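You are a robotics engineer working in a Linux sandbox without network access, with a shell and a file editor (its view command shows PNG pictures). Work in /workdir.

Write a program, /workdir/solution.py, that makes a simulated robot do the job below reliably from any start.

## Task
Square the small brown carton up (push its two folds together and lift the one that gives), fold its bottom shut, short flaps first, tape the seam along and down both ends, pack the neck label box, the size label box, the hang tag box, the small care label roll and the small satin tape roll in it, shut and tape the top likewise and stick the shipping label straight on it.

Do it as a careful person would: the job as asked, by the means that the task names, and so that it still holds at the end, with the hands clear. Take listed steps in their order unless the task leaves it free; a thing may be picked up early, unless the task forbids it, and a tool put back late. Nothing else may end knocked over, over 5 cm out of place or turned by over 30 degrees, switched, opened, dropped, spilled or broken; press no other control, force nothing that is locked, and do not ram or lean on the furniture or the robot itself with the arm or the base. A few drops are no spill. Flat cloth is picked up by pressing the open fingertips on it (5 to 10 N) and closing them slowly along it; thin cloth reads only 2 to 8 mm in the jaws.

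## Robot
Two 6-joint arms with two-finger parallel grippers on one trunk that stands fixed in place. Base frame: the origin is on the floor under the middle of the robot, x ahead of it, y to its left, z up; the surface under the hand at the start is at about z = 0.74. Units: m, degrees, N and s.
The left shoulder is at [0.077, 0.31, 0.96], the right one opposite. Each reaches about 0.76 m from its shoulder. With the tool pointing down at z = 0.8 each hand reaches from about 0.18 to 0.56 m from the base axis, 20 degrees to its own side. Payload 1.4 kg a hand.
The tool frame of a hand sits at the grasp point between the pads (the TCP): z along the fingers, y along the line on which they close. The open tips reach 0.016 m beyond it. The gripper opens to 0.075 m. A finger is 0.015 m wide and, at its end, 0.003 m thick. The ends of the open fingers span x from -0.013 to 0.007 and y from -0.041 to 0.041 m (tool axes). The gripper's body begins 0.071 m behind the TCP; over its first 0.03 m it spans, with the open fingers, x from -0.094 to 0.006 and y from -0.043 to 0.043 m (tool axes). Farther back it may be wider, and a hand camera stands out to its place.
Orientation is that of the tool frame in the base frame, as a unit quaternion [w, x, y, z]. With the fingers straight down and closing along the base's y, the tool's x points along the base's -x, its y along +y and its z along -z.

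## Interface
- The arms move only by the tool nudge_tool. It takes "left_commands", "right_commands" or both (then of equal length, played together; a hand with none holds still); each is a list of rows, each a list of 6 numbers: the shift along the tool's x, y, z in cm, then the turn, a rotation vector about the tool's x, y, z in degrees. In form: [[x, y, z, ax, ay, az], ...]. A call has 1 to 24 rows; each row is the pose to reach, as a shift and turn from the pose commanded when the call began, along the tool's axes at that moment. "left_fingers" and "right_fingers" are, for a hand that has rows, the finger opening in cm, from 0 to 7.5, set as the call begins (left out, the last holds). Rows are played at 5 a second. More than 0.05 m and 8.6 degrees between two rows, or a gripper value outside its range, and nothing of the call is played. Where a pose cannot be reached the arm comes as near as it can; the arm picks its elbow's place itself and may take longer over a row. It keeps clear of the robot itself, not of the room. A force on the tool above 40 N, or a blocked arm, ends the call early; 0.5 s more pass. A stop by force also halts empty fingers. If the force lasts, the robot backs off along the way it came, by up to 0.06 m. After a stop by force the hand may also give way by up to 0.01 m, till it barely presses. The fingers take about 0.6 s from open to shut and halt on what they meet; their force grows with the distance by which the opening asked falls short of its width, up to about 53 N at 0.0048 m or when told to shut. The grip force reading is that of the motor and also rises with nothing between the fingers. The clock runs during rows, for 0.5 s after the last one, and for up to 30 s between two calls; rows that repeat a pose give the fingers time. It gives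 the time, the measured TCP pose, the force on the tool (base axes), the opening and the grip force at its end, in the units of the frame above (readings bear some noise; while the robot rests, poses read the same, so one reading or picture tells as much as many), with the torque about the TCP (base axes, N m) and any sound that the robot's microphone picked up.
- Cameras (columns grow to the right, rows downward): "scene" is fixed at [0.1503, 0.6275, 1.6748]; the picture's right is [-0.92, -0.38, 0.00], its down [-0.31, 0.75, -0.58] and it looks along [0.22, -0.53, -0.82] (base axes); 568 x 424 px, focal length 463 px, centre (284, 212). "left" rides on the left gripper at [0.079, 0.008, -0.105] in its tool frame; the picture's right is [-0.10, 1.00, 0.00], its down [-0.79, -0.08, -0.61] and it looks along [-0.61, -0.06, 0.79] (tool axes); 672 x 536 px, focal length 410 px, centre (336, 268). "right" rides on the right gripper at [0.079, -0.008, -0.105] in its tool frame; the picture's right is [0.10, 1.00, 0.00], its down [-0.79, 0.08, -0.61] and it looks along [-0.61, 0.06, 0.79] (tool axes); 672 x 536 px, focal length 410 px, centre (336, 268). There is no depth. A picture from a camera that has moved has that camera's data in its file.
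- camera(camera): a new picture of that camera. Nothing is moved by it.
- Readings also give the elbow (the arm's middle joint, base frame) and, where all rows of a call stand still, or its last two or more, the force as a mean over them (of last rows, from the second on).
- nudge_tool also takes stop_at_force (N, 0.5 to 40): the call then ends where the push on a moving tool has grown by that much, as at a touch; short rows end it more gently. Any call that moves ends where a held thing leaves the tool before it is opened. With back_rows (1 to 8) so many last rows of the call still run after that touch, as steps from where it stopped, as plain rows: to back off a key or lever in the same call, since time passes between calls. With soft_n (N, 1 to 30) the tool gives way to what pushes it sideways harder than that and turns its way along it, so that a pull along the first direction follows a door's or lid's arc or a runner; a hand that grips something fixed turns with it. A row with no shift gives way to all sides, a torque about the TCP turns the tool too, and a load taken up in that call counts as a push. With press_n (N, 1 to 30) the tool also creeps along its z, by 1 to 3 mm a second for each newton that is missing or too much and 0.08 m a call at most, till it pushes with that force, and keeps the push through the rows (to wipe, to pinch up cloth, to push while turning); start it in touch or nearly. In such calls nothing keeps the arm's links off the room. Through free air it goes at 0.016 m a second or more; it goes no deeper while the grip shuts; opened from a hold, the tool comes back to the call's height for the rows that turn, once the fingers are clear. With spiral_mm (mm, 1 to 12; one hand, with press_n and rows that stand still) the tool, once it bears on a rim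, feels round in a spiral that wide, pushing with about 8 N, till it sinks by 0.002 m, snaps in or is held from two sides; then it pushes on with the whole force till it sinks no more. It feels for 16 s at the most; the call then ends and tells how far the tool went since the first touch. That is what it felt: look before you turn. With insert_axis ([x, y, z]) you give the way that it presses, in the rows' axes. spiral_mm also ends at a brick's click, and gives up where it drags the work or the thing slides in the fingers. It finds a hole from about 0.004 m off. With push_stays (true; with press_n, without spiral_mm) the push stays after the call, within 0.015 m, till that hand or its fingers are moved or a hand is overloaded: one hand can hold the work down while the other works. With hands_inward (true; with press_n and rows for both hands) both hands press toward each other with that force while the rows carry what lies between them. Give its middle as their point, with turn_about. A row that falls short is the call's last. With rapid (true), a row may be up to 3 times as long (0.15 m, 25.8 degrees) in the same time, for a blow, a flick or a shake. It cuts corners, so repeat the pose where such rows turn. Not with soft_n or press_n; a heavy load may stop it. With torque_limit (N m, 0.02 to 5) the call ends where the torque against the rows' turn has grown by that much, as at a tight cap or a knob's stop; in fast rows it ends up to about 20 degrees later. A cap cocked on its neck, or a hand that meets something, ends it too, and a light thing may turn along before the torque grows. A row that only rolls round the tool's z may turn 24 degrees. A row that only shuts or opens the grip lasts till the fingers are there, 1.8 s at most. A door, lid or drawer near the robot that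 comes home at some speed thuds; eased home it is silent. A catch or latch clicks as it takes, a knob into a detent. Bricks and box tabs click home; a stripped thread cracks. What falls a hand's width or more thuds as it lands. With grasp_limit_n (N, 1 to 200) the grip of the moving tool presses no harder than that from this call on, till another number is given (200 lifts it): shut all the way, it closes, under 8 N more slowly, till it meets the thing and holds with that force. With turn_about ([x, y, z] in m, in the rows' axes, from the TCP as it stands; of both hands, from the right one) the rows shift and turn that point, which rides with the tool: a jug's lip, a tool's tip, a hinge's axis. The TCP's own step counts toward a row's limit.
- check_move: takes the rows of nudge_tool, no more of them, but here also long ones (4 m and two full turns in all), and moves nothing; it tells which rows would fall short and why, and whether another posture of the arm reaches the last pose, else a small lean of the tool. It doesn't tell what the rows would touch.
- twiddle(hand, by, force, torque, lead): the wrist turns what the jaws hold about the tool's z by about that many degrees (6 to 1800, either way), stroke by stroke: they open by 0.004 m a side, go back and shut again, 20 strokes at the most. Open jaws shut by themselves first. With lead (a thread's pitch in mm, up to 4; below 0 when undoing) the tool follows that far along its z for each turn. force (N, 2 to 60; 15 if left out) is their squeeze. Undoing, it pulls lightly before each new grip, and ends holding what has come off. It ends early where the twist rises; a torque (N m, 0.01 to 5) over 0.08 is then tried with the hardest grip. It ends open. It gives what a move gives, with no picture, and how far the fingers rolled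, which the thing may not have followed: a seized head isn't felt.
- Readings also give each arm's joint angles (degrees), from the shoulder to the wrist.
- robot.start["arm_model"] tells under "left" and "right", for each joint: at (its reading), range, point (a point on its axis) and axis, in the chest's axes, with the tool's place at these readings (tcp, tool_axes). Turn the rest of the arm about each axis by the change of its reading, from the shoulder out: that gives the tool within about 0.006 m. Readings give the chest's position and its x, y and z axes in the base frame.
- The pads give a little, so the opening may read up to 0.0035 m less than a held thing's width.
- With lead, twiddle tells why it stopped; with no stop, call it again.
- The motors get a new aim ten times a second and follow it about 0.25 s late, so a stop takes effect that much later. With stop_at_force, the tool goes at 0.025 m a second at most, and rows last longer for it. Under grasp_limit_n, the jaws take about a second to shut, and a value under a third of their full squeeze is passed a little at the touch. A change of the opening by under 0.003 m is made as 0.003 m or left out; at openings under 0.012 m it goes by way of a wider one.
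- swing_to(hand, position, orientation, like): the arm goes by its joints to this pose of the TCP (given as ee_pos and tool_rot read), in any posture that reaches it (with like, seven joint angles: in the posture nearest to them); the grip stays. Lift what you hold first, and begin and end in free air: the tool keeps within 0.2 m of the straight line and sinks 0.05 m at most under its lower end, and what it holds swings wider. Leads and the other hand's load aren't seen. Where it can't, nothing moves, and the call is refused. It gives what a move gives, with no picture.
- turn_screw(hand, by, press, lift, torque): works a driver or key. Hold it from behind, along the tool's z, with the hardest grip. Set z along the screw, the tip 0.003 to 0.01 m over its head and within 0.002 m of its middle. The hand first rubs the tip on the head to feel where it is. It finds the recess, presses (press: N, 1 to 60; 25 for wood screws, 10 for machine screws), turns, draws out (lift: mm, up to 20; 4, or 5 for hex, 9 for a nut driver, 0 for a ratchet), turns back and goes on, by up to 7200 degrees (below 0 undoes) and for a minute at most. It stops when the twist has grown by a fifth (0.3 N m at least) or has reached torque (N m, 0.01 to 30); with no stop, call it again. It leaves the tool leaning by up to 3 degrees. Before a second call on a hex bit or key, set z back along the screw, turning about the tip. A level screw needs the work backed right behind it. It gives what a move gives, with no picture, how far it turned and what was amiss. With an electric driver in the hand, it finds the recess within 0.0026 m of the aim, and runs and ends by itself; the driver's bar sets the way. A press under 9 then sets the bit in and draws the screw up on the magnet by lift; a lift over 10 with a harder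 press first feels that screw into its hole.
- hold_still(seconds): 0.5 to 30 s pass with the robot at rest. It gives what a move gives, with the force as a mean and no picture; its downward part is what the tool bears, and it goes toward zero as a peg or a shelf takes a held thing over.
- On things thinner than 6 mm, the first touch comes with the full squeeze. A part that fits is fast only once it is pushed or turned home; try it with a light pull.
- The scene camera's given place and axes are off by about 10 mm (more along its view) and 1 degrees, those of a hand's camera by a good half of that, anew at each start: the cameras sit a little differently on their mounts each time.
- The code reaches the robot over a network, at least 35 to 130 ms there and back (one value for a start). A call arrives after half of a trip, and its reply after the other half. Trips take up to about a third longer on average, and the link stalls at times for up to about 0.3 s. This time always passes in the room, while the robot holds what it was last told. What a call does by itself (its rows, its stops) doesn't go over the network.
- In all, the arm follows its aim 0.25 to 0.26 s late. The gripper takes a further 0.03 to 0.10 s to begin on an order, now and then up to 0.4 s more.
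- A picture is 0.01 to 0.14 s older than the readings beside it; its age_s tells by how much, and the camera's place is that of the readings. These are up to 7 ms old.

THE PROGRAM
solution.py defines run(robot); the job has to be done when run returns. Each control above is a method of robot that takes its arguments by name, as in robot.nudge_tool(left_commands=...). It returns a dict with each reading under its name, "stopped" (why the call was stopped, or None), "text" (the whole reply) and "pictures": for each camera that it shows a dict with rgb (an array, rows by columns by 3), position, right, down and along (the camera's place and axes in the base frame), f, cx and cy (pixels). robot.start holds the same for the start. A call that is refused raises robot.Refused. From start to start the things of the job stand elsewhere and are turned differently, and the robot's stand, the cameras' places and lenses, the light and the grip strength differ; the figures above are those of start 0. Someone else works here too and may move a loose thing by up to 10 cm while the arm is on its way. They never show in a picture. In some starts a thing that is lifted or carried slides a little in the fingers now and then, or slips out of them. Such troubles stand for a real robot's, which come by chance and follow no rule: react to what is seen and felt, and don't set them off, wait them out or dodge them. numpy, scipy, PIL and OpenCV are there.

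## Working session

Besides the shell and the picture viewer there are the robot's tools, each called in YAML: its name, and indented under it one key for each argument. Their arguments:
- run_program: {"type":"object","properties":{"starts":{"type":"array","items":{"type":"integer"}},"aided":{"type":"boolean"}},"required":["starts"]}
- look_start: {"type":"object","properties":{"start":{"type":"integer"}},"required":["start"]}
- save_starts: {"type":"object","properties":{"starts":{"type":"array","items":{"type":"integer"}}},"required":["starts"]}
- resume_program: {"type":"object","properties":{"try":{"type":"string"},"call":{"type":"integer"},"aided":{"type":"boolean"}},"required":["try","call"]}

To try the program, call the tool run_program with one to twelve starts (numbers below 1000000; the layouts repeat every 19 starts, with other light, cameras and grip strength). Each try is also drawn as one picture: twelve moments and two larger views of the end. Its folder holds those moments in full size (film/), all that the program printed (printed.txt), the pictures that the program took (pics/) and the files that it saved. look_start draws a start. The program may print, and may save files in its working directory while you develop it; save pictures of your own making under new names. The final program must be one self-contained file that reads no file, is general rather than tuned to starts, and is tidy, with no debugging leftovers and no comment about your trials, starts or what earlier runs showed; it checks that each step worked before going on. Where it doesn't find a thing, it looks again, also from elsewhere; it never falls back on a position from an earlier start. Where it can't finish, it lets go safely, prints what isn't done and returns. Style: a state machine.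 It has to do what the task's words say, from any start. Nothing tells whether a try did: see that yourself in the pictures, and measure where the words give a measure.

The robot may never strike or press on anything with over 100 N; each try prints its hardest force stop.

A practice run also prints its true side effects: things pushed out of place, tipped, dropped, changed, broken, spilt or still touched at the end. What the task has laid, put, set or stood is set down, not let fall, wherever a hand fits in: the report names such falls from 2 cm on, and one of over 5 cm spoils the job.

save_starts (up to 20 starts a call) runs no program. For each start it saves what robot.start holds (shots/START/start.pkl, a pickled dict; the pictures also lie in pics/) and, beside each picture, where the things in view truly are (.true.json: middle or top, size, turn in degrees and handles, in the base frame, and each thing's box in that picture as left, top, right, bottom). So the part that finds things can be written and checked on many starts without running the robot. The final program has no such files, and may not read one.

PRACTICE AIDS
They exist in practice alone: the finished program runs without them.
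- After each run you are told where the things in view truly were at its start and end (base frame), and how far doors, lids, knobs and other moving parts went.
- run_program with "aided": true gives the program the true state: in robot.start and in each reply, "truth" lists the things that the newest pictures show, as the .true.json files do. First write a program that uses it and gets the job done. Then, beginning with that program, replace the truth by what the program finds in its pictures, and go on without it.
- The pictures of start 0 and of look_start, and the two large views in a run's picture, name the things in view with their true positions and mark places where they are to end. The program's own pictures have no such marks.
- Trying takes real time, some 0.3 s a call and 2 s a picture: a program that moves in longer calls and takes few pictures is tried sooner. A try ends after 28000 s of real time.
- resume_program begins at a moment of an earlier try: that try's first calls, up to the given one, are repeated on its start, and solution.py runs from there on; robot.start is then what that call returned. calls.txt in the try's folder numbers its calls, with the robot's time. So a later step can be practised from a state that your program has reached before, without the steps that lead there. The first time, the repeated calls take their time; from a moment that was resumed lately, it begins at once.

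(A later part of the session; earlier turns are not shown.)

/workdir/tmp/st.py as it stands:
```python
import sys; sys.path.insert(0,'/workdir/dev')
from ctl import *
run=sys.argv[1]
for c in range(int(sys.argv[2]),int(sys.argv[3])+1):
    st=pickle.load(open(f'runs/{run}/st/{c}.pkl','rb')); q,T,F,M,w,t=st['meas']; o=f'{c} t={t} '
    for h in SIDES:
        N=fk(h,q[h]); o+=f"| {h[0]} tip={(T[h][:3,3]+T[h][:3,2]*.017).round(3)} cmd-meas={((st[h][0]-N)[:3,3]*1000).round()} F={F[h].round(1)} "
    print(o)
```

```bash
cd /workdir; cat src/b_arm.py src/c_planning.py src/d_rig.py
```

```text
# -------------------------------------------------------------------------------------------------- arms

JOINT_LOW = vec(-148, -88, 2, -88, 2, -118)
JOINT_HIGH = vec(173, 118, 175, 88, 178, 118)
STIFFNESS = vec(80, 80, 80, 10, 10, 10)
SHOULDER_OUT, UPPER_ARM, FOREARM, WRIST_LINK, HAND_LENGTH, HAND_OFFSET = 0.02, 0.264, 0.2522, 0.0726, 0.16774, 0.04397
ELBOW_BEND = 13.77
LEAST_BEND = 18  # with a straighter elbow the joints' friction reads as a great force on the tool
OPEN = 0.075
LEAN_ANGLES = np.repeat((1, 2, 3, 4.5, 6, 8, 10, 12), len(SPHERE))
LEANS = turned(np.tile(SPHERE, (8, 1)) * LEAN_ANGLES[:, None])


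@dataclass
class Motion:
    """What one arm does in a call: joint rows, the wrench it exerts in each, and a finger opening."""
    arm: 'Arm'
    rows: list
    push: object = None
    grip: float = None


class Arm:
    """Kinematics, calibration and command state of one arm.

    The joints are soft springs with dry friction, so each command leads its aim by the friction and by
    the deflection that the wanted push and the load will cause.
    """

    def __init__(self, name):
        self.name = name
        self.side = 1 if name == 'left' else -1
        self.root = vec(0.06, 0.3 * self.side, 0.96)
        self.offset, self.base, self.mount, self.calibrated = np.zeros(6), np.eye(4), np.eye(4), False
        self.lens, self.focal = np.eye(4), 1.0
        self.q, self.width = np.zeros(6), OPEN
        self.command, self.aim, self.heading, self.push = np.eye(4), np.zeros(6), np.zeros(6), np.zeros(6)
        self.load = None
        self.held = None

    def chain(self, Q):
        """Uncalibrated tool axes, tool point, joint points and link directions for many postures."""
        q = np.atleast_2d(Q)
        out = np.stack([cos(q[:, 0]), -self.side * sin(q[:, 0]), 0 * q[:, 0]], 1)
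        across = np.stack([-out[:, 1], out[:, 0], out[:, 2]], 1)

        def tilted(angle):
            return out * sin(angle)[:, None] + EZ * cos(angle)[:, None]

        pitch = q[:, 1:4].sum(1)
        shoulder = self.root + SHOULDER_OUT * out
        elbow = shoulder + UPPER_ARM * tilted(q[:, 1])
        knuckle = elbow + FOREARM * tilted(q[:, 1] + q[:, 2] - ELBOW_BEND)
        ahead, below = tilted(pitch), tilted(pitch + 90)
        wrist = knuckle + WRIST_LINK * ahead
        swing, roll = self.side * (q[:, 4:5] - 90), -self.side * q[:, 5:6]
        z = ahead * cos(swing) + across * sin(swing)
        x = below * cos(roll) + np.cross(z, below) * sin(roll)
        R = np.stack([x, np.cross(z, x), z], 2)
        return R, wrist + HAND_LENGTH * z + HAND_OFFSET * x, (shoulder, elbow, knuckle, wrist), (across, below)

    def nominal(self, q):
        R, p = self.chain(q)[:2]
        return pose(R[0], p[0])

    def tool(self, q):
        return self.base @ self.nominal(q + self.offset)

    @property
    def goal(self):
        return self.tool(self.aim)

    @property
    def actual(self):
        return self.tool(self.q)

    @property
    def lag(self):
        """How far the fingertips are from where they are meant to be."""
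        return apply(self.actual, FINGERTIP) - apply(self.goal, FINGERTIP)

    @property
    def rest(self):
        return pose(down(0, 20), (0.3, 0.42 * self.side, 1.0))

    def bearing(self, point):
        return azimuth(point[:2] - self.root[:2])

    def solve(self, R, p):
        """Joint angles for many tool poses, and the room left to the nearest joint limit."""
        R, p = self.base[:3, :3].T @ R, apply(inverse(self.base), p)
        wrist = p - HAND_LENGTH * R[..., 2] - HAND_OFFSET * R[..., 0] - self.root
        x, z = np.broadcast_to(R[..., 0], wrist.shape), np.broadcast_to(R[..., 2], wrist.shape)
        yaw = np.arctan2(wrist[..., 1], wrist[..., 0])
        c, s = np.cos(yaw), np.sin(yaw)
        swing = np.arcsin(np.clip(z[..., 1] * c - z[..., 0] * s, -1, 1))
        pitch = np.arctan2(z[..., 0] * c + z[..., 1] * s, z[..., 2]) % (2 * math.pi)
        far = np.hypot(wrist[..., 0], wrist[..., 1]) - SHOULDER_OUT - WRIST_LINK * np.sin(pitch)
        high = wrist[..., 2] - WRIST_LINK * np.cos(pitch)
        fold = (far ** 2 + high ** 2 - UPPER_ARM ** 2 - FOREARM ** 2) / (2 * UPPER_ARM * FOREARM)
        bend = np.arccos(np.clip(fold, -1, 1))
        lift = np.arctan2(far, high) - np.arctan2(FOREARM * np.sin(bend), UPPER_ARM + FOREARM * np.cos(bend))
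        below = np.stack([c * np.cos(pitch), s * np.cos(pitch), -np.sin(pitch)], -1)
        roll = np.arctan2((x * np.cross(z, below)).sum(-1), (x * below).sum(-1))
        elbow = bend + rad(ELBOW_BEND)
        q = deg(np.stack([-self.side * yaw, lift, elbow, pitch - lift - elbow, math.pi / 2 + self.side * swing,
                          -self.side * roll], -1)) - self.offset
        return q, np.minimum(np.minimum(q - JOINT_LOW, JOINT_HIGH - q).min(-1), deg(bend) - LEAST_BEND)

    def postures(self, poses):
        T = np.reshape(poses, (-1, 4, 4))
        return self.solve(T[:, :3, :3], T[:, :3, 3])

    def room(self, poses):
        return self.postures(poses)[1].min()

    def joints(self, poses):
        """Joint angles for poses; one just out of reach is leant about its fingertips as little as will do."""
        T = np.reshape(poses, (-1, 4, 4))
        Q, room = self.postures(T)
        for k in np.flatnonzero(room < 2):
            R = LEANS @ T[k, :3, :3]
            options, rooms = self.solve(R, apply(T[k], FINGERTIP) - R @ FINGERTIP)
            best = np.argmax(np.minimum(rooms, 2.5) - LEAN_ANGLES / 20 + rooms / 1000)
            if rooms[best] < -2:
                raise Setback(f'the {self.name} hand cannot reach a pose')
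            Q[k] = options[best]
        return Q

    def lead(self, q, heading, push):
        """The joint angles to command so that the arm comes to rest at q while it exerts the push."""
        R, p, points, (across, below) = self.chain(q + self.offset)
        (shoulder, elbow, knuckle, wrist), z = (point[0] for point in points), R[0, :, 2]
        pivots = np.array([self.root, shoulder, elbow, knuckle, wrist, wrist])
        spins = np.array([-self.side * EZ, *[across[0]] * 3, -self.side * below[0], -self.side * z])
        force, moment = push[:3], push[3:]
        if self.load is not None:
            weight = EZ * 9.81 * self.load[0]
            force, moment = force + weight, moment + np.cross(R[0] @ self.load[1], weight)
        torque = (spins * (np.cross(p[0] - pivots, force) + moment)).sum(1)
        masses = vec(1.47, 0.98, 0.47, 0.4, 0.6) * 9.81
        centres = np.array([(shoulder + elbow) / 2, (elbow + knuckle) / 2, (knuckle + wrist) / 2,
                            wrist + 0.03 * z, wrist + 0.09 * z])
        out = np.cross(across[0], EZ)
        on_shoulder = abs(masses @ (centres - shoulder) @ out)
        on_knuckle = abs(masses[2:] @ (centres[2:] - knuckle) @ out)
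        friction = vec(0.48, 0.38 + 0.11 * on_shoulder, 1.02, 0.72 + 0.26 * on_knuckle, 0.92, 0.76)
        return np.clip(q + friction * heading + deg(torque / STIFFNESS), JOINT_LOW + 0.2, JOINT_HIGH - 0.2)

    def along(self, poses, push=None, grip=None):
        """A row for each pose. A single push is reached by the last row; a list gives one for each row."""
        return Motion(self, list(self.joints(poses)), push, grip)

    def to(self, *poses, step=0.015, push=None, grip=None):
        ends = [self.goal, *poses]
        return self.along([T for A, B in zip(ends, ends[1:]) for T in line(A, B, step)], push, grip)

    def stay(self, rows=3, push=None, grip=None):
        return Motion(self, [self.aim] * rows, push, grip)

    def balls(self, Q, width=None, held=None):
        """Centres and radii of balls that cover the arm, its hand and what it holds, for many postures."""
        R, p, (shoulder, elbow, knuckle, wrist), (across, below) = self.chain(np.atleast_2d(Q) + self.offset)
        hand = hand_balls(round(self.width if width is None else width, 3))
        hand = np.vstack([hand, *(extra for extra in (self.held, held) if extra is not None)])
        motor = knuckle - 0.06 * below
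        links = [(wrist - below * t, 0.032) for t in (0.045, 0.075)]
        links += [(motor + across * t, 0.036) for t in (-0.015, 0.015)]
        links += [(elbow + (motor - elbow) * t, 0.036) for t in np.linspace(0, 0.85, 6)]
        links += [(shoulder + (elbow - shoulder) * t, 0.042) for t in (0.45, 0.65, 0.85)]
        centres = np.concatenate([np.einsum('nij,kj->nki', R, hand[:, :3]) + p[:, None],
                                  np.stack([centre for centre, _ in links], 1)], 1)
        return apply(self.base, centres), np.r_[hand[:, 3], [radius for _, radius in links]]


@functools.lru_cache(None)
def hand_balls(width):
    """Balls (x, y, z, radius) over the gripper in the tool frame."""
    finger = ((1.5, 1.5, 13, 4.5), (0, 2.5, 5, 6), (-1, 3.5, -5, 7), (-13, 3.5, -5, 7), (-3, 6, -20, 9),
              (-24, 6, -20, 9), (-6, 10, -36, 12), (-36, 10, -36, 12), (-8, 14, -53, 14), (-36, 14, -53, 14),
              (-62, 14, -55, 14), (-84, 14, -58, 13))
    balls = [(x, side * (width * 500 + y), z, r) for x, y, z, r in finger for side in (1, -1)]
    balls += [(x, y, -77, 15) for x in (-83, -58, -32, -7) for y in (-32, -11, 11, 32)]
    balls += [(-44, 0, z, 31) for z in (-112, -135, -158, -180)]
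    balls += [(x, 0, -125, 11) for x in (0, 20, 40, 60)] + [(83, 0, -122, 21)]
    return np.array(balls) / 1000


# ---------------------------------------------------------------------------------------- moving in free air

TRUNK = [block((-0.167, -0.45, 0.79), (0.167, 0.45, 0.86)), block((-0.07, -0.025, 0.85), (-0.02, 0.025, 1.55))]
FIXTURES = [block((-0.2, -0.9, 0.64), (1.1, 0.9, TABLE)), *TRUNK]
JOINT_REACH = rad(vec(0.45, 0.45, 0.35, 0.25, 0.22, 0.1))


def box_gaps(centres, radii, boxes):
    """The gap between the balls of each posture and each box."""
    gaps = []
    for T, half in boxes:
        d = np.abs((centres - T[:3, 3]) @ T[:3, :3]) - half
        gaps.append((np.linalg.norm(np.maximum(d, 0), axis=-1) + np.minimum(d.max(-1), 0) - radii).min(-1))
    return np.stack(gaps, -1)


def ball_gaps(centres, radii, others, other_radii):
    """The gap between two sets of balls, posture by posture."""
    squares = ((centres ** 2).sum(-1)[..., None] + (others ** 2).sum(-1)[..., None, :]
               - 2 * centres @ np.swapaxes(others, -1, -2))
    return (np.sqrt(np.maximum(squares, 0)) - radii[:, None] - other_radii).min((-1, -2))


@dataclass
class Reach:
    """Some poses that an arm must take in a step, and the gap that it should then keep to things."""
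    arm: Arm
    poses: list
    width: float = 0.0
    held: object = None
    gap: float = 0.015

    def balls(self):
        return self.arm.balls(self.arm.postures(self.poses)[0], self.width, self.held)

    def clearance(self, boxes):
        return box_gaps(*self.balls(), TRUNK + boxes).min() / self.gap

    def ease(self, boxes):
        """1 if the arm has room to spare in its joints and to the boxes, below 0 if it cannot take the poses."""
        room = self.arm.room(self.poses) / 6
        return room if room < 0 else min(1.0, room, self.clearance(boxes))

    def points(self):
        centres, radii = self.balls()
        return (centres[:, :, None] + radii[:, None, None] * SPHERE).reshape(-1, 3)


def easiest(options, merit, cost=lambda option: 0.0):
    """The option whose merit, which is 1 at most, exceeds its cost by most; and that merit."""
    best, record = None, -np.inf
    for option in sorted(options, key=cost):
        if 1 - cost(option) <= record:
            break
        value = merit(option) - cost(option)
        if value > record:
            best, record = option, value
    return best, record + cost(best)


def finely(way, step=0.012):
    out = [way[0]]
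    for a, b in zip(way, way[1:]):
        out += steps(a, b, np.abs(b - a).max() * step / (np.linalg.norm((b - a) * JOINT_REACH) + 1e-9) + 1e-9)
    return np.array(out)


class Planner:
    """Finds a way in joint space that keeps off the boxes and the other arm, by two random trees."""

    def __init__(self, arm, start, end, width, boxes, other):
        self.arm, self.start, self.end, self.width, self.boxes, self.other = arm, start, end, width, boxes, other
        self.end_gaps, self.end_centres = self.gaps(np.array([start, end]))
        self.random = np.random.default_rng(1)

    def gaps(self, Q):
        centres, radii = self.arm.balls(Q, self.width)
        return np.c_[box_gaps(centres, radii, self.boxes), ball_gaps(centres, radii, *self.other)], centres

    def free(self, a, b):
        """The full margin is asked for only as the way gets clear of its two ends."""
        gaps, centres = self.gaps(finely([a, b]))
        away = np.linalg.norm(centres[:, None] - self.end_centres, axis=3).max(2)
        return np.all(gaps >= np.minimum(0.025, (self.end_gaps - 0.003 + 0.2 * away[:, :, None]).min(1)))

    def grow(self, tree, q, limit):
        nodes, parents = tree
        i = int(np.argmin(np.linalg.norm((np.array(nodes) - q) * JOINT_REACH, axis=1)))
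        for _ in range(limit):
            length = np.linalg.norm((q - nodes[i]) * JOINT_REACH)
            new = q if length < 0.06 else nodes[i] + (q - nodes[i]) * 0.06 / length
            if not self.free(nodes[i], new):
                return False
            nodes.append(new)
            parents.append(i)
            i = len(nodes) - 1
            if new is q:
                break
        return True

    def way(self):
        if self.free(self.start, self.end):
            return [self.start, self.end]
        spread = vec(35, 45, 45, 50, 45, 60)
        low = np.maximum(JOINT_LOW + vec(3, 3, 26, 3, 3, 3), np.minimum(self.start, self.end) - spread)
        high = np.minimum(JOINT_HIGH - 3, np.maximum(self.start, self.end) + spread)
        trees = [([self.start], [-1]), ([self.end], [-1])]
        for k in range(2000):
            one, other = trees[k % 2], trees[1 - k % 2]
            if self.grow(one, self.random.uniform(low, high), 2) and self.grow(other, one[0][-1], 99):
                return self.shortened(self.branch(trees[0])[::-1] + self.branch(trees[1])[1:])
        return None

    @staticmethod
    def branch(tree):
        i, out = len(tree[0]) - 1, []
        while i >= 0:
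            out.append(tree[0][i])
            i = tree[1][i]
        return out

    def shortened(self, way):
        for _ in range(40):
            i, j = sorted(self.random.uniform(0, len(way) - 1, 2))
            if int(i) < int(j):
                a, b = (way[int(t)] + (way[int(t) + 1] - way[int(t)]) * (t % 1) for t in (i, j))
                if self.free(a, b):
                    way = way[:int(i) + 1] + [a, b] + way[int(j) + 1:]
        return way


def paced(arm, way, speed):
    """Joint rows along a way, as far apart as a row allows and slower at the end."""
    Q = finely(way, 0.004)
    R, p = arm.chain(Q)[:2]
    turns = deg(np.arccos(np.clip((np.einsum('nij,nij->n', R[1:], R[:-1]) - 1) / 2, -1, 1)))
    strides = np.max([np.linalg.norm(np.diff(p, axis=0), axis=1) / 0.042, turns / 7.6,
                      np.abs(np.diff(Q, axis=0)).max(1) / 9], 0)
    t = np.r_[0, np.cumsum(strides + 1e-9)] / speed
    count = math.ceil(t[-1] + 0.6)
    times = np.minimum(np.arange(1, count + 1) / (count - 0.6), 1) * t[-1]
    return list(np.column_stack([np.interp(times, t, Q[:, j]) for j in range(6)]))


def padded(rows, count):
    return list(rows) + [rows[-1]] * (count - len(rows))


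# --------------------------------------------------------------------------------------------- the robot

class Rig:
    """Both arms and their cameras behind one interface."""

    def __init__(self, robot):
        self.robot = robot
        self.arms = self.left, self.right = Arm('left'), Arm('right')
        self.sounds = []
        self.read(robot.start)
        for arm in self.arms:
            picture = robot.start['pictures'][arm.name]
            arm.command, arm.aim = arm.nominal(arm.q), arm.q
            arm.lens, arm.focal = inverse(arm.command) @ camera_pose(picture), picture['f']

    def other(self, arm):
        return self.right if arm is self.left else self.left

    def read(self, reply):
        for arm in self.arms:
            arm.q = np.delete(np.array(reply[arm.name + '_joint angles'], float), 2)
            arm.width = reply[arm.name + '_grip_width']
        for text in reply.get('text', '').split('\n'):
            if text.startswith('heard:'):
                self.sounds += text[6:].replace(',', ' ').split()

    def call(self, control, **arguments):
        try:
            reply = getattr(self.robot, control)(**arguments)
        except self.robot.Refused as refusal:
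            raise Setback(f'the robot refused a move ({refusal})') from None
        if control != 'camera':
            self.read(reply)
        return reply

    def synchronise(self, arm, rise=0.0):
        """Rows count from the commanded pose, which cannot be read; an absolute move makes it known."""
        arm.push = np.zeros(6)
        target = raised(arm.nominal(arm.q), rise)
        x, y, z, w = Rotation.from_matrix(target[:3, :3]).as_quat()
        try:
            self.call('swing_to', hand=arm.name, position=target[:3, 3].tolist(),
                      orientation=[float(v) for v in (w, x, y, z)])
        except Setback:
            target = arm.nominal(arm.q)
        arm.command, arm.aim, arm.heading = target, arm.q, np.zeros(6)

    def wait(self, seconds):
        self.call('hold_still', seconds=seconds)

    def play(self, *motions, **options):
        """Plays the motions together; the shorter ones hold their last row."""
        count = max(len(motion.rows) for motion in motions)
        tracks = [self.track(motion, count) for motion in motions]
        rows = []
        for k in range(count):
            pairs = [(track[k], track[k + 1]) for track in tracks]
            size = max(np.max(np.divide(apart(a[0], b[0]), (0.049, 8.5))) for a, b in pairs)
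            rows += [[(blend(a[0], b[0], t), *b[1:]) for a, b in pairs] for t in steps(0, 1, 1 / max(size, 1))]
        grips = {m.arm.name + '_fingers': 100.0 * m.grip for m in motions if m.grip is not None}
        for first in range(0, len(rows), 24):
            part, commands = rows[first:first + 24], {}
            for i, motion in enumerate(motions):
                moves = [inverse(motion.arm.command) @ row[i][0] for row in part]
                commands[motion.arm.name + '_commands'] = [
                    np.r_[100 * T[:3, 3], rotvec(T[:3, :3])].tolist() for T in moves]
            reply = self.call('nudge_tool', **commands, **(grips if first == 0 else {}), **options)
            for motion, state in zip(motions, part[-1]):
                motion.arm.command, motion.arm.aim, motion.arm.heading, motion.arm.push = state
            if reply['stopped'] or 'out of reach' in reply['text']:
                for arm in self.arms:
                    self.synchronise(arm)
                raise Setback(f"a move was stopped ({reply['stopped'] or 'out of reach'})")

    @staticmethod
    def track(motion, count):
        """Command, aim, heading and push of an arm before the motion and after each of its rows."""
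        arm = motion.arm
        if isinstance(motion.push, list):
            pushes = [np.r_[push, ZERO][:6] for push in padded(motion.push, count)]
        else:
            last = arm.push if motion.push is None else np.r_[motion.push, ZERO][:6]
            pushes = np.linspace(arm.push, last, count + 1)[1:]
        track = [(arm.command, arm.aim, arm.heading, arm.push)]
        for q, push in zip(padded(motion.rows, count), pushes):
            heading = np.clip(track[-1][2] + (q - track[-1][1]) / 0.08, -1, 1)
            track.append((arm.nominal(arm.lead(q, heading, push)), q, heading, push))
        return track

    def travel(self, goals, boxes, grip=None, speed=1.0, rest=0):
        """Takes one or both arms through free air to tool poses or postures."""
        goals = {arm: goal if np.ndim(goal) == 1 else arm.joints(goal)[0] for arm, goal in goals.items()}
        widths = {arm: max(arm.width, grip or 0) if arm in goals else arm.width for arm in self.arms}
        for order in itertools.permutations(goals):
            rows = self.ways(order, goals, widths, FIXTURES + boxes, speed)
            if rows:
                self.play(*(Motion(arm, padded(Q, len(Q) + rest), [ZERO], grip) for arm, Q in rows.items()))
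                return
        raise Setback('no free way was found')

    def ways(self, order, goals, widths, boxes, speed):
        """Plans the arms one after the other, then starts the second as early as is safe."""
        now, rows = {arm: arm.aim for arm in self.arms}, {}
        for arm in order:
            other = self.other(arm)
            centres, radii = other.balls(now[other], widths[other])
            if other in goals and not rows and ball_gaps(*arm.balls(goals[arm], widths[arm]), centres, radii) < 0.02:
                return None
            way = Planner(arm, now[arm], goals[arm], widths[arm], boxes, (centres[0], radii)).way()
            if way is None:
                return None
            rows[arm], now[arm] = paced(arm, way, speed), goals[arm]
        if len(order) == 1:
            return rows
        first, second = order
        for delay in range(0, len(rows[first]) + 3, 2):
            late = [second.aim] * delay + rows[second]
            count = max(len(rows[first]), len(late))
            both = {first: padded(rows[first], count), second: padded(late, count)}
            gaps = ball_gaps(*first.balls(both[first], widths[first]), *second.balls(both[second], widths[second]))
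            if gaps.min() >= min(0.04, gaps[0] - 0.003, gaps[-1] - 0.003):
                break
        return both

    def photograph(self, arm):
        """A picture is older than its readings, so it counts only once the arm has come to rest."""
        for _ in range(4):
            picture = self.call('camera', camera=arm.name)['pictures'][arm.name]
            view = View(picture, arm, self.other(arm))
            if np.all(np.less(apart(view.lens, arm.lens), (0.002, 0.35))):
                break
            self.wait(0.5)
        return view
```

```bash
cd /workdir; ls runs/069_start11 runs/069_start11/pics | head -100; grep -E 'STATE|PRINT|TEXT|fit|find|share' runs/069_start11/log.txt | cut -c1-200; cat dev/st.py dev/offline.py
```

```text
runs/069_start11:
calls.txt
film
film.png
log.txt
ov
pics
printed.txt
program.txt
solution.py
st

runs/069_start11/pics:
215_right.json
215_right.png
216_scene.json
216_scene.png
226_left.json
226_left.png
228_left.json
228_left.png
229_scene.json
229_scene.png
251_left.json
251_left.png
252_scene.json
252_scene.png
260_right.json
260_right.png
261_scene.json
261_scene.png
263_right.json
263_right.png
293_left.json
293_left.png
294_right.json
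294_right.png
296_right.json
296_right.png
298_left.json
298_left.png
300_left.json
300_left.png
302_right.json
302_right.png
304_right.json
304_right.png
306_right.json
306_right.png
314_left.json
314_left.png
315_right.json
315_right.png
327_left.json
327_left.png
328_right.json
328_right.png
330_left.json
330_left.png
339_left.json
339_left.png
341_left.json
341_left.png
344_left.json
344_left.png
353_left.json
353_left.png
355_left.json
355_left.png
365_left.json
365_left.png
367_left.json
367_left.png
370_left.json
370_left.png
381_left.json
381_left.png
383_left.json
383_left.png
385_left.json
385_left.png
394_left.json
394_left.png
396_left.json
396_left.png
399_left.json
399_left.png
408_left.json
408_left.png
410_left.json
410_left.png
411_right.json
411_right.png
423_left.json
423_left.png
424_right.json
424_right.png
426_right.json
426_right.png
435_left.json
180   299 STATE 17 fold_short_flaps
191   324     fit q0.86 carton (403,5) 43.7 inverted w90 n1 f0 r64 l0 | err (1,3,-1) 0 tilt 90 r65 f0 b-6 l-0 W87 [ov0]
198   338 STATE 18 fold_far_flap
210   362 STATE 19 fold_near_flap
212   364     fit q0.81 carton (407,4) 46.5 inverted w90 n1 f78 r90 l90 | err (5,4,-1) 1 tilt 90 r90 b90 f0 l90 [ov1]
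221   382     fit q0.81 carton (414,8) 46.8 inverted w90 n90 f92 r90 l90 | err (-2,3,-1) 0 tilt 90 l90 f90 b86 W87 r90 [ov2]
222   382 STATE 20 tape
224   384     fit q0.63 tape gun (352,-500) 42.3 |  [ov3]
233   407   TEXT heard: rip, rip
238   420   TEXT heard: rip, rip, rip
239   422   TEXT heard: rip
240   424   TEXT heard: rip
241   428   TEXT heard: snap
249   446 STATE 21 check_tape
254   452     fit q0.77 carton (413,5) 47.6 inverted w90 n84 f86 r90 l90 | err (0,4,-1) 0 tilt 90 l90 r90 f90 b90 W87 [ov4]
255   454   check_tape/share/shoot/travel:[2371] L lag(-1,0,-2) | err (0,4,-1) 0 tilt 90 l90 f90 W87 r90 b90
256   454     share 0.96875 pic 13
257   456   check_tape/share/shoot/travel:[2371] L lag(0,0,-2) | err (0,4,-1) 0 tilt 90 l90 W87 r90 f90 b90
258   456     share 1.0 pic 14
259   458   check_tape/share/shoot/travel:[2371] R lag(-2,3,-1) | err (0,4,-1) 0 tilt 90 r90 l90 W87 f90 b90
260   458     share 0.96875 pic 15
261   461   check_tape/share/shoot/travel:[2371] R lag(-0,-1,-3) | err (0,4,-1) 0 tilt 90 l90 W87 r90 f90 b90
264   462     share 0.125 pic 17
264   462 STATE 22 turn_over
272   478     fit q0.67 carton (388,10) -2.4 inverted w90 n90 f90 r90 l90 | err (0,3,-1) 0 tilt 90 r90 l90 f90 W87 b90 [ov5]
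272   478 STATE 23 turn_over
281   499 STATE 24 review_turn
284   503     fit q0.79 carton (387,15) -0.5 upright w90 n0 f0 r0 l0 | err (1,-2,-0) -0 tilt 90 l-1 r1 b1 W87 f0 [ov6]
284   503 STATE 25 pack
286   508     fit q0.89 neck label box (561,238) -37.7 | err (-3,2) z757 1 tilt 0 [ov7]
297   528 STATE 26 pack
299   533     fit q0.89 size label box (267,257) 68.0 | err (-1,-3) z755 -0 tilt 0 [ov8]
308   548     fit q0.87 size label box (254,261) -70.7 | err (-0,-1) z755 -0 tilt 0 [ov9]
308   548 STATE 27 pack
310   550     fit q0.76 size label box (256,261) -71.1 | err (-2,-1) z755 0 tilt 0 [ov10]
321   569 STATE 28 pack
324   578     fit q0.90 hang tag box (236,121) 75.3 | err (-0,1) z758 -0 tilt 0 [ov11]
336   602 STATE 29 pack
338   606     fit q0.87 care label roll (380,323) 4.0 | err (-2,-3) z756 3 tilt 0 [ov12]
349   625 STATE 30 pack
351   628     fit q0.68 satin tape roll (515,348) -54.4 | err (-1,-2) z756 -51 tilt 0 [ov13]
360   645 STATE 31 pack
360   645 STATE 32 review_station
363   648     fit q0.90 carton (387,11) -1.1 upright w93 n0 f0 r0 l0 | err (1,3,-0) 0 tilt 90 r1 b1 l-2 f0 W87 [ov14]
363   648 STATE 33 bring_to_station
371   664 STATE 34 review_station
375   672     fit q0.94 carton (430,-17) 42.7 upright w93 n0 f0 r0 l0 | err (0,2,-0) 0 tilt 90 b1 l0 f0 r-1 W87 [ov15]
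375   672 STATE 35 bring_to_station
375   672 STATE 36 park_gun
377   675     fit q0.62 tape gun (349,-501) 42.6 | err (7,4) z769 -1 tilt 0 [ov16]
377   675 STATE 37 fold_short_flaps
386   696     fit q0.79 carton (428,-19) 42.3 upright w93 n0 f0 r64 l0 | err (2,4,-0) 1 tilt 90 r61 b0 f0 l0 [ov17]
393   711 STATE 38 fold_far_flap
405   733 STATE 39 fold_near_flap
407   736     fit q0.89 carton (428,-13) 45.0 upright w93 n0 f78 r90 l90 | err (3,2,-0) 0 tilt 90 r90 f90 b0 l90 W87 [ov18]
416   755     fit q0.96 carton (429,-14) 45.0 upright w93 n89 f89 r90 l90 | err (1,2,-0) 0 tilt 90 l90 b90 f86 W87 r90 [ov19]
417   755 STATE 40 tape
419   759     fit q0.70 tape gun (351,-501) 42.8 | err (5,4) z769 -1 tilt 0 [ov20]
426   774   TEXT heard: rip
428   778   TEXT heard: rip, rip
433   790   TEXT heard: rip, rip, rip
434   792   TEXT heard: rip
435   793   TEXT heard: rip
436   798   TEXT heard: snap
444   815 STATE 41 check_tape
447   821     fit q0.91 carton (428,-13) 45.2 upright w93 n83 f80 r90 l90 | err (3,2,-0) 1 tilt 90 l90 b90 f90 W87 r90 [ov21]
448   823   check_tape/share/shoot/travel:[2371] L lag(-1,1,-3) | err (3,2,-0) 1 tilt 90 l90 b90 f90 W87 r90
449   823     share 0.96875 pic 52
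450   825   check_tape/share/shoot/travel:[2371] L lag(-0,2,-3) | err (3,2,-0) 1 tilt 90 l90 W87 b90 f90 r90
451   825     share 1.0 pic 53
452   828   check_tape/share/shoot/travel:[2371] R lag(-2,2,-3) | err (3,2,-0) 1 tilt 90 r90 b90 f90 l90 W87
453   828     share 0.96875 pic 54
454   830   check_tape/share/shoot/travel:[2371] R lag(-1,-2,-4) | err (3,2,-0) 1 tilt 90 r90 l90 b90 W87 f90
455   830     share 0.5625 pic 55
455   830 STATE 42 stick_label
458   837     fit q0.79 shipping label (598,-411) -13.2 | err (1,4) z815 0 tilt 0 [ov22]
481   881 STATE 43 check_label
483   885     fit q0.00 shipping label (455,14) 135.2 | err (3,2) z845 -1 tilt 0 [ov23]
483   885     find q0.00 shipping label (455,14) 135.2 | err (3,2) z845 -1 tilt 0 [ov24]
485   887     fit q0.00 shipping label (455,14) 135.2 | err (3,2) z845 -1 tilt 0 [ov25]
485   887     find q0.00 shipping label (455,14) 135.2 | err (3,2) z845 -1 tilt 0 [ov26]
485   887     find q0.00 shipping label (455,14) 135.2 | err (3,2) z845 -1 tilt 0 [ov27]
487   889     find q0.00 shipping label (455,14) 135.2 | err (3,2) z845 -1 tilt 0 [ov28]
489   891     find q0.00 shipping label (455,14) 135.2 | err (3,2) z845 -1 tilt 0 [ov29]
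491   894     find q0.00 shipping label (455,14) 135.2 | err (3,2) z845 -1 tilt 0 [ov30]
493   896     find q0.00 shipping label (455,14) 135.2 | err (3,2) z845 -1 tilt 0 [ov31]
495   900     find q0.00 shipping label (455,14) 135.2 | err (3,2) z845 -1 tilt 0 [ov32]
497   902     find q0.00 shipping label (455,14) 135.2 | err (3,2) z845 -1 tilt 0 [ov33]
499   904     find q0.00 shipping label (455,14) 135.2 | err (3,2) z845 -1 tilt 0 [ov34]
501   908     find q0.00 shipping label (455,14) 135.2 | err (3,2) z845 -1 tilt 0 [ov35]
503   910     find q0.00 shipping label (455,14) 135.2 | err (3,2) z845 -1 tilt 0 [ov36]
505   914     find q0.00 shipping label (455,14) 135.2 | err (3,2) z845 -1 tilt 0 [ov37]
506   916   TEXT left hand out of reach, approached as far as the arm can: row 6 (row 6: the arm would meet the robot's body; short by 0.01 m and 2.0 degrees)
508   918 PRINT check_label: a move was stopped (out of reach)
510   920   TEXT left hand out of reach, approached as far as the arm can: row 2 (row 2: the arm would meet the robot's body; short by 0.007 m and 0.0 degrees)
513   922 STATE 44 check_label
import sys; sys.path.insert(0,'/workdir/dev')
from offline import *
import glob
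def state(run,n):
    d=pickle.load(open(glob.glob(f'/workdir/runs/{run}*/st/{n:03d}.pkl')[0],'rb')); return d['job']
def views_of(job,keep):
    out=[]
    for name,q,w,other,lens,f,png in keep:
        v=View.__new__(View); v.arm=getattr(job,name); v.q,v.width,v.other,v.lens,v.focal=q,w,other,lens,f; v.rgb=cv2.imdecode(png,1); v.flags=classify(v.rgb); v.place(); out.append(v)
    return out
def look_of(run,k):
    thing,r,keep,sc,n=pickle.load(open(glob.glob(f'/workdir/runs/{run}*/ov/{k}.pkl')[0],'rb')); job=state(run,max(n,1))
    return thing,r,views_of(job,keep),Scene(sc),job
import sys,pickle,time; sys.path.insert(0,'/workdir/build')
import program
from program import *
np.set_printoptions(suppress=True,precision=2,linewidth=220)
def load(run):
    data,truth,start=pickle.load(open(f'/workdir/runs/{run}/views.pkl','rb'))
    class R: pass
    R.start=start; rig=Rig(R); views=[]
    for h,p,ql,qr,w in data:
        rig.left.q,rig.right.q=ql,qr; arm=getattr(rig,h); arm.width=w; views.append(View(p,arm,rig.other(arm)))
    return rig,views,truth
PAL={Colour.FLOOR:(0,90,0),Colour.TABLE:(90,120,170),Colour.CARD:(150,100,40),Colour.TAPE:(255,140,0),Colour.RED:(255,0,0),Colour.PINK:(255,120,220),Colour.GREEN:(0,220,0),Colour.YELLOW:(255,255,0),Colour.BLUE:(0,0,255),Colour.WHITE:(255,255,255),Colour.DARK:(40,40,40)}
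def classes(v):
    im=np.full_like(v.rgb,(0,90,80))
    for c,col in PAL.items(): im[(v.flags&int(c))>0]=col
    im[~v.clear]//=3; return im
def overlay(v,things,im=None):
    im=(v.rgb if im is None else im).copy()
    for t in things:
        for s in t.marks():
            cv2.polylines(im,[cv2.convexHull((np.clip(v.pixels(s),-3000,3000)*16).astype(np.int32))],True,(255,0,255),1,cv2.LINE_AA,4)
    cv2.drawContours(im,cv2.findContours(v.clear.astype('u1'),cv2.RETR_LIST,cv2.CHAIN_APPROX_SIMPLE)[0],-1,(255,255,0),1)
    return im
def sheet(ims,cols=3,scale=.75,out='/workdir/tmp/m.png'):
    ims=[cv2.resize(i[:420],None,fx=scale,fy=scale,interpolation=cv2.INTER_AREA) for i in ims]; ims+=[ims[0]*0]*(-len(ims)%cols)
    cv2.imwrite(out,np.vstack([np.hstack(ims[i:i+cols]) for i in range(0,len(ims),cols)])[...,::-1])
def rough(views):
    p,area=max((b for v in views for b in v.blobs(v.has(Colour.CARD),TABLE)),key=lambda b:b[1])
    ev=[Evidence(v,Carton(0,0,0)) for v in views]
    return max((search(Carton(*(p+rot_z(y)@EY*.075)[:2],y),ev,dict(x=.04,y=.04,yaw=15)) for y in (-50,-25,0,25,50)),key=lambda r:r[1])[0]
def calibrated(k):
    rig,views,truth=load(f'060_start{k}'); arms,c=pickle.load(open(f'/workdir/tmp/cal{k}.pkl','rb'))
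    for a,b in zip(rig.arms,arms): a.offset,a.base,a.mount,a.calibrated=b.offset,b.base,b.mount,True
    for v in views: v.place()
    return rig,views,truth,c
```

```bash
cd /workdir; ls runs/069_start11/pics/*.png | xargs -n1 basename | tr '\n' ' '; echo; cat dev/mont.py; sed -n 1,5p runs/069_start11/calls.txt; cat runs/069_start11/printed.txt | tail -5
```

```text
215_right.png 216_scene.png 226_left.png 228_left.png 229_scene.png 251_left.png 252_scene.png 260_right.png 261_scene.png 263_right.png 293_left.png 294_right.png 296_right.png 298_left.png 300_left.png 302_right.png 304_right.png 306_right.png 314_left.png 315_right.png 327_left.png 328_right.png 330_left.png 339_left.png 341_left.png 344_left.png 353_left.png 355_left.png 365_left.png 367_left.png 370_left.png 381_left.png 383_left.png 385_left.png 394_left.png 396_left.png 399_left.png 408_left.png 410_left.png 411_right.png 423_left.png 424_right.png 426_right.png 435_left.png 436_scene.png 457_left.png 458_scene.png 466_right.png 467_scene.png 469_right.png 497_left.png 498_right.png 500_left.png 502_left.png 504_right.png 506_right.png 509_right.png 535_left.png 538_left.png 540_left.png 542_left.png 544_left.png 546_left.png 548_left.png 550_left.png 552_left.png 554_left.png 556_left.png 558_left.png 
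import sys,glob
from PIL import Image, ImageDraw
# usage: mont.py out cols scale files...
out,cols,sc=sys.argv[1],int(sys.argv[2]),float(sys.argv[3]); fs=sys.argv[4:]
ims=[Image.open(f).convert('RGB') for f in fs]
W=int(max(i.width for i in ims)*sc); H=int(max(i.height for i in ims)*sc)
rows=(len(ims)+cols-1)//cols
M=Image.new('RGB',(W*cols,H*rows))
for k,(f,i) in enumerate(zip(fs,ims)):
    s=min(W/i.width,H/i.height); i=i.resize((int(i.width*s),int(i.height*s)),Image.LANCZOS)
    ImageDraw.Draw(i).text((3,2),f.split('/')[-1][:-4],fill=(255,255,0))
    M.paste(i,((k%cols)*W,(k//cols)*H))
M.save(out)
1 0.8 s swing_to
2 1.5 s swing_to
3 6.2 s nudge_tool
4 6.3 s camera
5 6.4 s camera
918 check_label: a move was stopped (out of reach)
end 44 check_label 4
```

```bash
cd /workdir/runs/069_start11/pics; python /workdir/dev/mont.py /workdir/tmp/m.png 3 0.75 298_left.png 302_right.png 306_right.png 502_left.png 504_right.png 509_right.png 538_left.png 540_left.png 535_left.png
```

```text
(no output)
```

View /workdir/tmp/m.png

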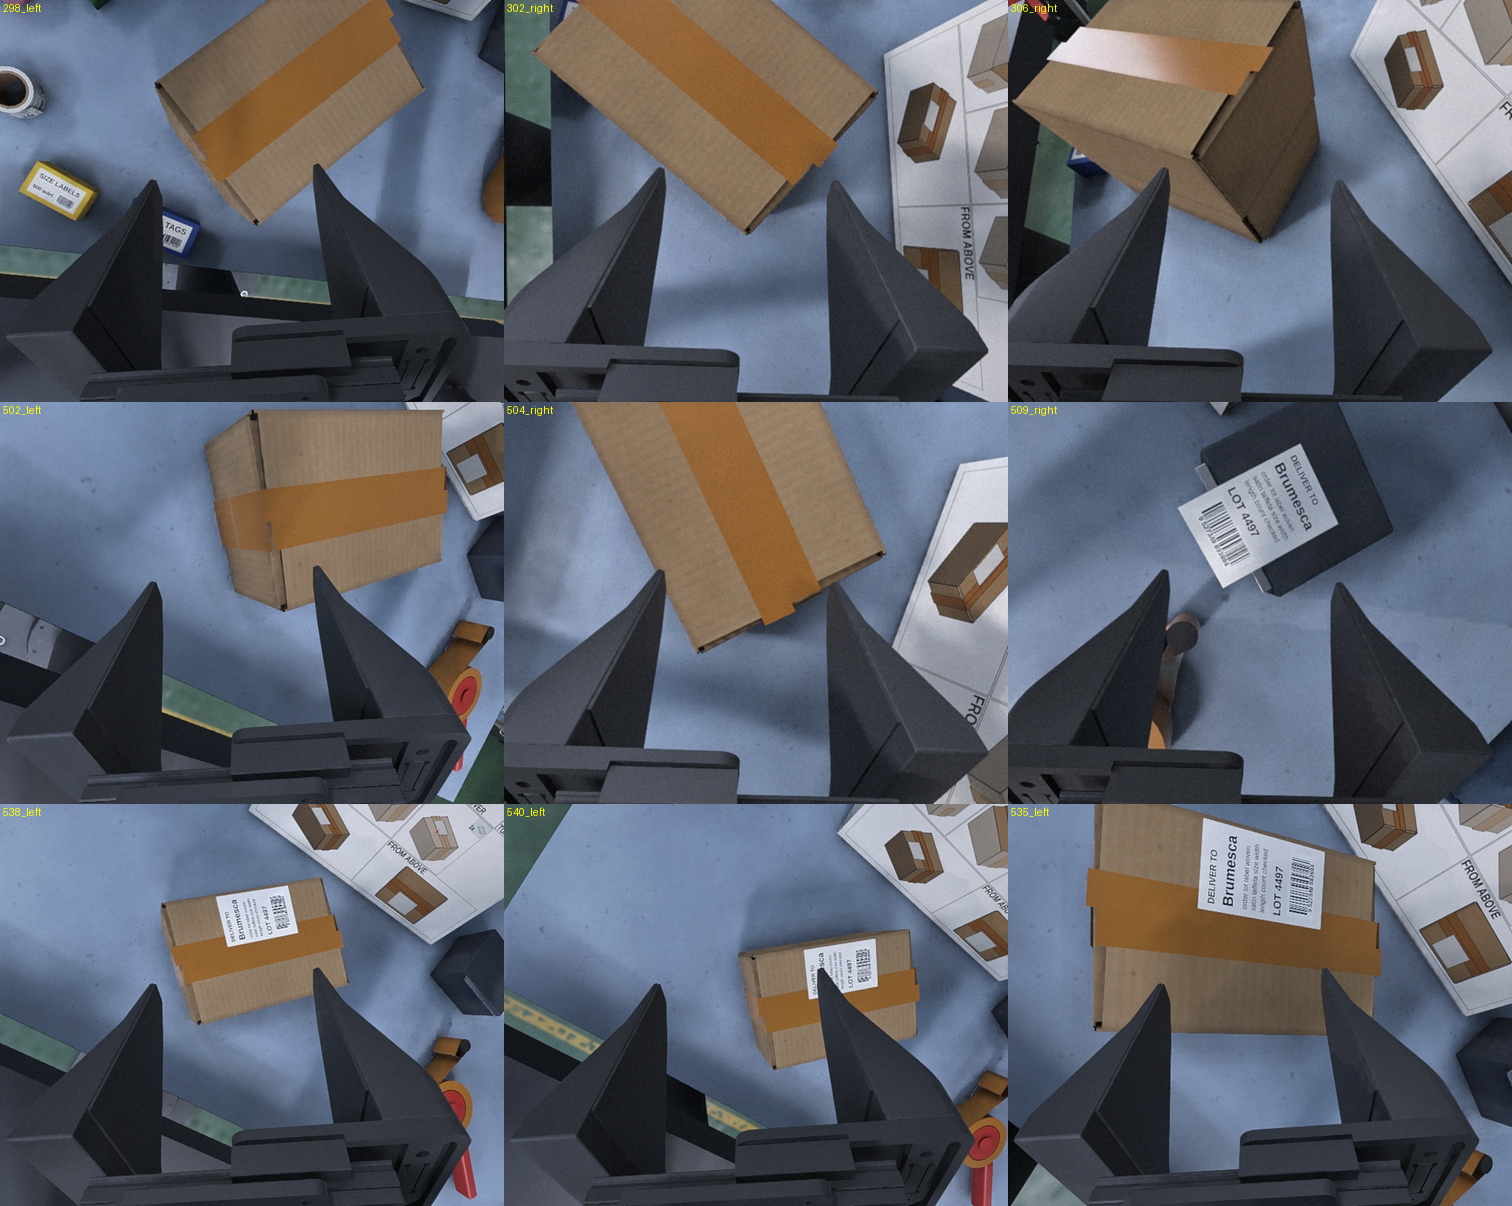

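```bash
cd /workdir/runs/069_start11/pics; python /workdir/dev/mont.py /workdir/tmp/m.png 2 1.0 506_right.png 304_right.png 300_left.png 500_left.png; sed -n '/STATE 20 tape/,/STATE 21/p' ../log.txt | cut -c1-230; sed -n '/STATE 40 tape/,/STATE 41/p' ../log.txt | cut -c1-230
```

```text
222   382 STATE 20 tape
223   384   tape/look/inspect/shoot/travel:[2337] R lag(-0,-1,-1) | err (-2,3,-1) 0 tilt 90 l90 f90 b86 W87 r90
224   384     fit q0.63 tape gun (352,-500) 42.3 |  [ov3]
225   390   tape/travel:[2339] R lag(-3,2,-3) | err (-1,3,-1) 0 tilt 90 l90 f90 b86 W87 r90
226   391   tape/take:[2340] R lag(-4,5,-3) F[1, 0, 3] w50.0 | err (-1,3,-1) 0 tilt 90 l90 f90 b86 W87 r90
227   393   tape/take:[2340] R lag(-1,2,-3) F[1, 0, 4] w21.9 | err (-1,3,-1) 0 tilt 90 l90 f90 b86 W87 r90
228   394   tape/take:[2340] R lag(3,1,-1) F[-1, 2, -9] w21.9 | err (-1,3,-1) 0 tilt 90 l90 f90 b86 W87 r90
230   401   tape/travel:[2341] R lag(-1,5,-5) | err (-1,3,-1) 0 tilt 90 l90 f90 b86 W87 r90
231   403   tape:[2346] R lag(1,0,-4) F[12, -3, -5] w21.9 | err (-1,3,-1) 0 tilt 90 l90 f90 b86 W87 r90
232   404   tape:[2346] R lag(-1,2,-2) F[-1, -1, -10] w21.9 | err (-1,3,-1) 0 tilt 90 l90 f90 b86 W87 r90
233   407   TEXT heard: rip, rip
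233   407   tape:[2346] R lag(-6,5,-6) F[6, 3, 2] w21.9 | err (-1,3,-1) 0 tilt 90 l90 f90 b90 W87 r90
234   409   tape/lift:[2347] L lag(1,-2,4) F[0, -1, -4] w0.0 | err (-1,3,-1) 0 tilt 90 l90 f90 b90 W87 r90
235   413   tape/pin/travel:[2348] L lag(-1,-0,-1) | err (-1,3,-1) 0 tilt 90 l90 W87 b90 f90 r90
236   414   tape/pin:[2348] L lag(1,-2,4) F[1, 1, 4] w0.0 | err (-2,3,-1) 0 tilt 90 l90 W87 b90 f90 r90
237   415   tape/pin:[2348] L lag(1,-2,1) F[0, 3, 16] w0.0 | err (-2,2,-1) 0 tilt 90 l90 W87 b90 f90 r90
238   420   TEXT heard: rip, rip, rip
238   420   tape:[2350] R lag(2,-4,-8) F[1, -8, -1] w21.9 | err (-2,2,-1) 0 tilt 90 l90 W87 b90 f90 r90
239   422   TEXT heard: rip
239   422   tape:[2350] R lag(4,-5,-2) F[-3, 10, -4] w21.9 | err (0,1,-1) 1 tilt 90 l90 W87 b90 f90 r90
240   424   TEXT heard: rip
240   424   tape:[2350] R lag(5,-4,-1) F[-2, 3, 1] w21.9 | err (0,1,-1) 1 tilt 90 l90 W87 b90 f90 r90
241   428   TEXT heard: snap
241   428   tape:[2350] R lag(3,-2,0) F[0, -1, -10] w21.9 | err (0,1,-1) 1 tilt 90 l90 W87 b90 f90 r90
242   429   tape/lift:[2351] L lag(-0,-4,3) F[-1, 0, -4] w0.0 | err (0,1,-1) 1 tilt 90 l90 b90 W87 f90 r90
243   432   tape/travel:[2352] L lag(1,-0,-1) | err (0,1,-1) 1 tilt 90 l90 W87 f90 b90 r90
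245   441   tape/put/travel:[2353] R lag(-1,-2,-2) | err (0,1,-1) 1 tilt 90 W87 l90 b90
246   442   tape/put:[2353] R lag(-3,-0,-1) F[1, -1, -1] w21.9 | err (0,1,-1) 1 tilt 90 W87 l90 b90
247   443   tape/put/release:[2353] R lag(-1,-0,-4) F[0, 1, 1] w21.9 | err (0,1,-1) 1 tilt 90 W87 l90 b90
248   444   tape/put/release:[2353] R lag(-1,-0,-4) F[1, 1, 1] w45.9 | err (0,1,-1) 1 tilt 90 W87 l90 b90
249   446   tape/put/lift:[2353] R lag(2,-1,-2) F[-1, 1, -4] w45.9 | err (0,1,-1) 1 tilt 90 W87 l90 b90
249   446 STATE 21 check_tape
417   755 STATE 40 tape
418   759   tape/look/inspect/shoot/travel:[2337] R lag(-2,-1,-2) | err (1,2,-0) 0 tilt 90 l90 b90 f86 W87 r90
419   759     fit q0.70 tape gun (351,-501) 42.8 | err (5,4) z769 -1 tilt 0 [ov20]
420   761   tape/travel:[2339] R lag(-4,2,-2) | err (1,2,-0) 0 tilt 90 l90 b90 f86 W87 r90
421   762   tape/take:[2340] R lag(-6,2,-3) F[1, 0, 3] w49.6 | err (1,2,-0) 0 tilt 90 l90 b90 f86 W87 r90
422   764   tape/take:[2340] R lag(-4,-0,-3) F[0, 1, 4] w21.9 | err (1,2,-0) 0 tilt 90 l90 b90 f86 W87 r90
423   766   tape/take:[2340] R lag(1,-2,-2) F[-1, 0, -8] w21.9 | err (1,2,-0) 0 tilt 90 l90 b90 f86 W87 r90
425   772   tape/travel:[2341] R lag(0,2,-4) | err (1,2,-0) 0 tilt 90 l90 b90 f86 W87 r90
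426   774   TEXT heard: rip
426   774   tape:[2346] R lag(-0,0,-4) F[13, -4, -8] w21.9 | err (1,2,-0) 0 tilt 90 l90 b90 f86 W87 r90
427   775   tape:[2346] R lag(-2,2,-2) F[-1, -1, -10] w21.9 | err (1,2,-0) 0 tilt 90 l90 b90 f86 W87 r90
428   778   TEXT heard: rip, rip
428   778   tape:[2346] R lag(-5,6,-2) F[7, 3, 1] w21.9 | err (1,2,-0) 0 tilt 90 l90 b90 f90 W87 r90
429   779   tape/lift:[2347] L lag(1,-2,3) F[0, 0, -3] w0.0 | err (1,2,-0) 0 tilt 90 l90 b90 f90 W87 r90
430   783   tape/pin/travel:[2348] L lag(-4,1,-7) | err (1,2,-0) 0 tilt 90 l90 f90 W87 b90 r90
431   784   tape/pin:[2348] L lag(-1,-2,4) F[1, 2, 5] w0.0 | err (1,2,-0) 0 tilt 90 l90 W87 f90 b90 r90
432   785   tape/pin:[2348] L lag(-1,-1,1) F[0, 2, 16] w0.0 | err (1,2,-0) 0 tilt 90 l90 W87 f90 b90 r90
433   790   TEXT heard: rip, rip, rip
433   790   tape:[2350] R lag(1,-4,-5) F[-1, -8, 2] w21.8 | err (1,2,-0) 0 tilt 90 l90 W87 f90 b90 r90
434   792   TEXT heard: rip
434   792   tape:[2350] R lag(-0,-2,1) F[-4, 10, -4] w21.9 | err (1,2,-0) 0 tilt 90 l90 W87 f90 b90 r90
435   793   TEXT heard: rip
435   793   tape:[2350] R lag(-0,-2,0) F[-3, 4, 1] w21.8 | err (1,2,-0) 0 tilt 90 l90 W87 f90 b90 r90
436   798   TEXT heard: snap
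436   798   tape:[2350] R lag(3,-2,2) F[0, 0, -10] w21.8 | err (1,2,-0) 0 tilt 90 l90 W87 f90 b90 r90
437   799   tape/lift:[2351] L lag(-2,-2,3) F[0, -1, -4] w0.0 | err (1,2,-0) 1 tilt 90 l90 f90 W87 b90 r90
438   802   tape/travel:[2352] L lag(4,2,-1) | err (1,2,-0) 1 tilt 90 l90 W87 f90 b90 r90
440   810   tape/put/travel:[2353] R lag(-0,-2,-1) | err (1,2,-0) 1 tilt 90 W87 l90
441   812   tape/put:[2353] R lag(-3,1,-0) F[2, 1, -1] w21.8 | err (1,2,-0) 1 tilt 90 W87 l90
442   812   tape/put/release:[2353] R lag(-3,1,-4) F[0, 1, 2] w21.9 | err (1,2,-0) 1 tilt 90 W87 l90
443   814   tape/put/release:[2353] R lag(-3,2,-4) F[0, 1, 2] w45.7 | err (1,2,-0) 1 tilt 90 W87 l90
444   815   tape/put/lift:[2353] R lag(2,0,-2) F[0, 0, -3] w45.7 | err (1,2,-0) 1 tilt 90 W87 l90
444   815 STATE 41 check_tape
```

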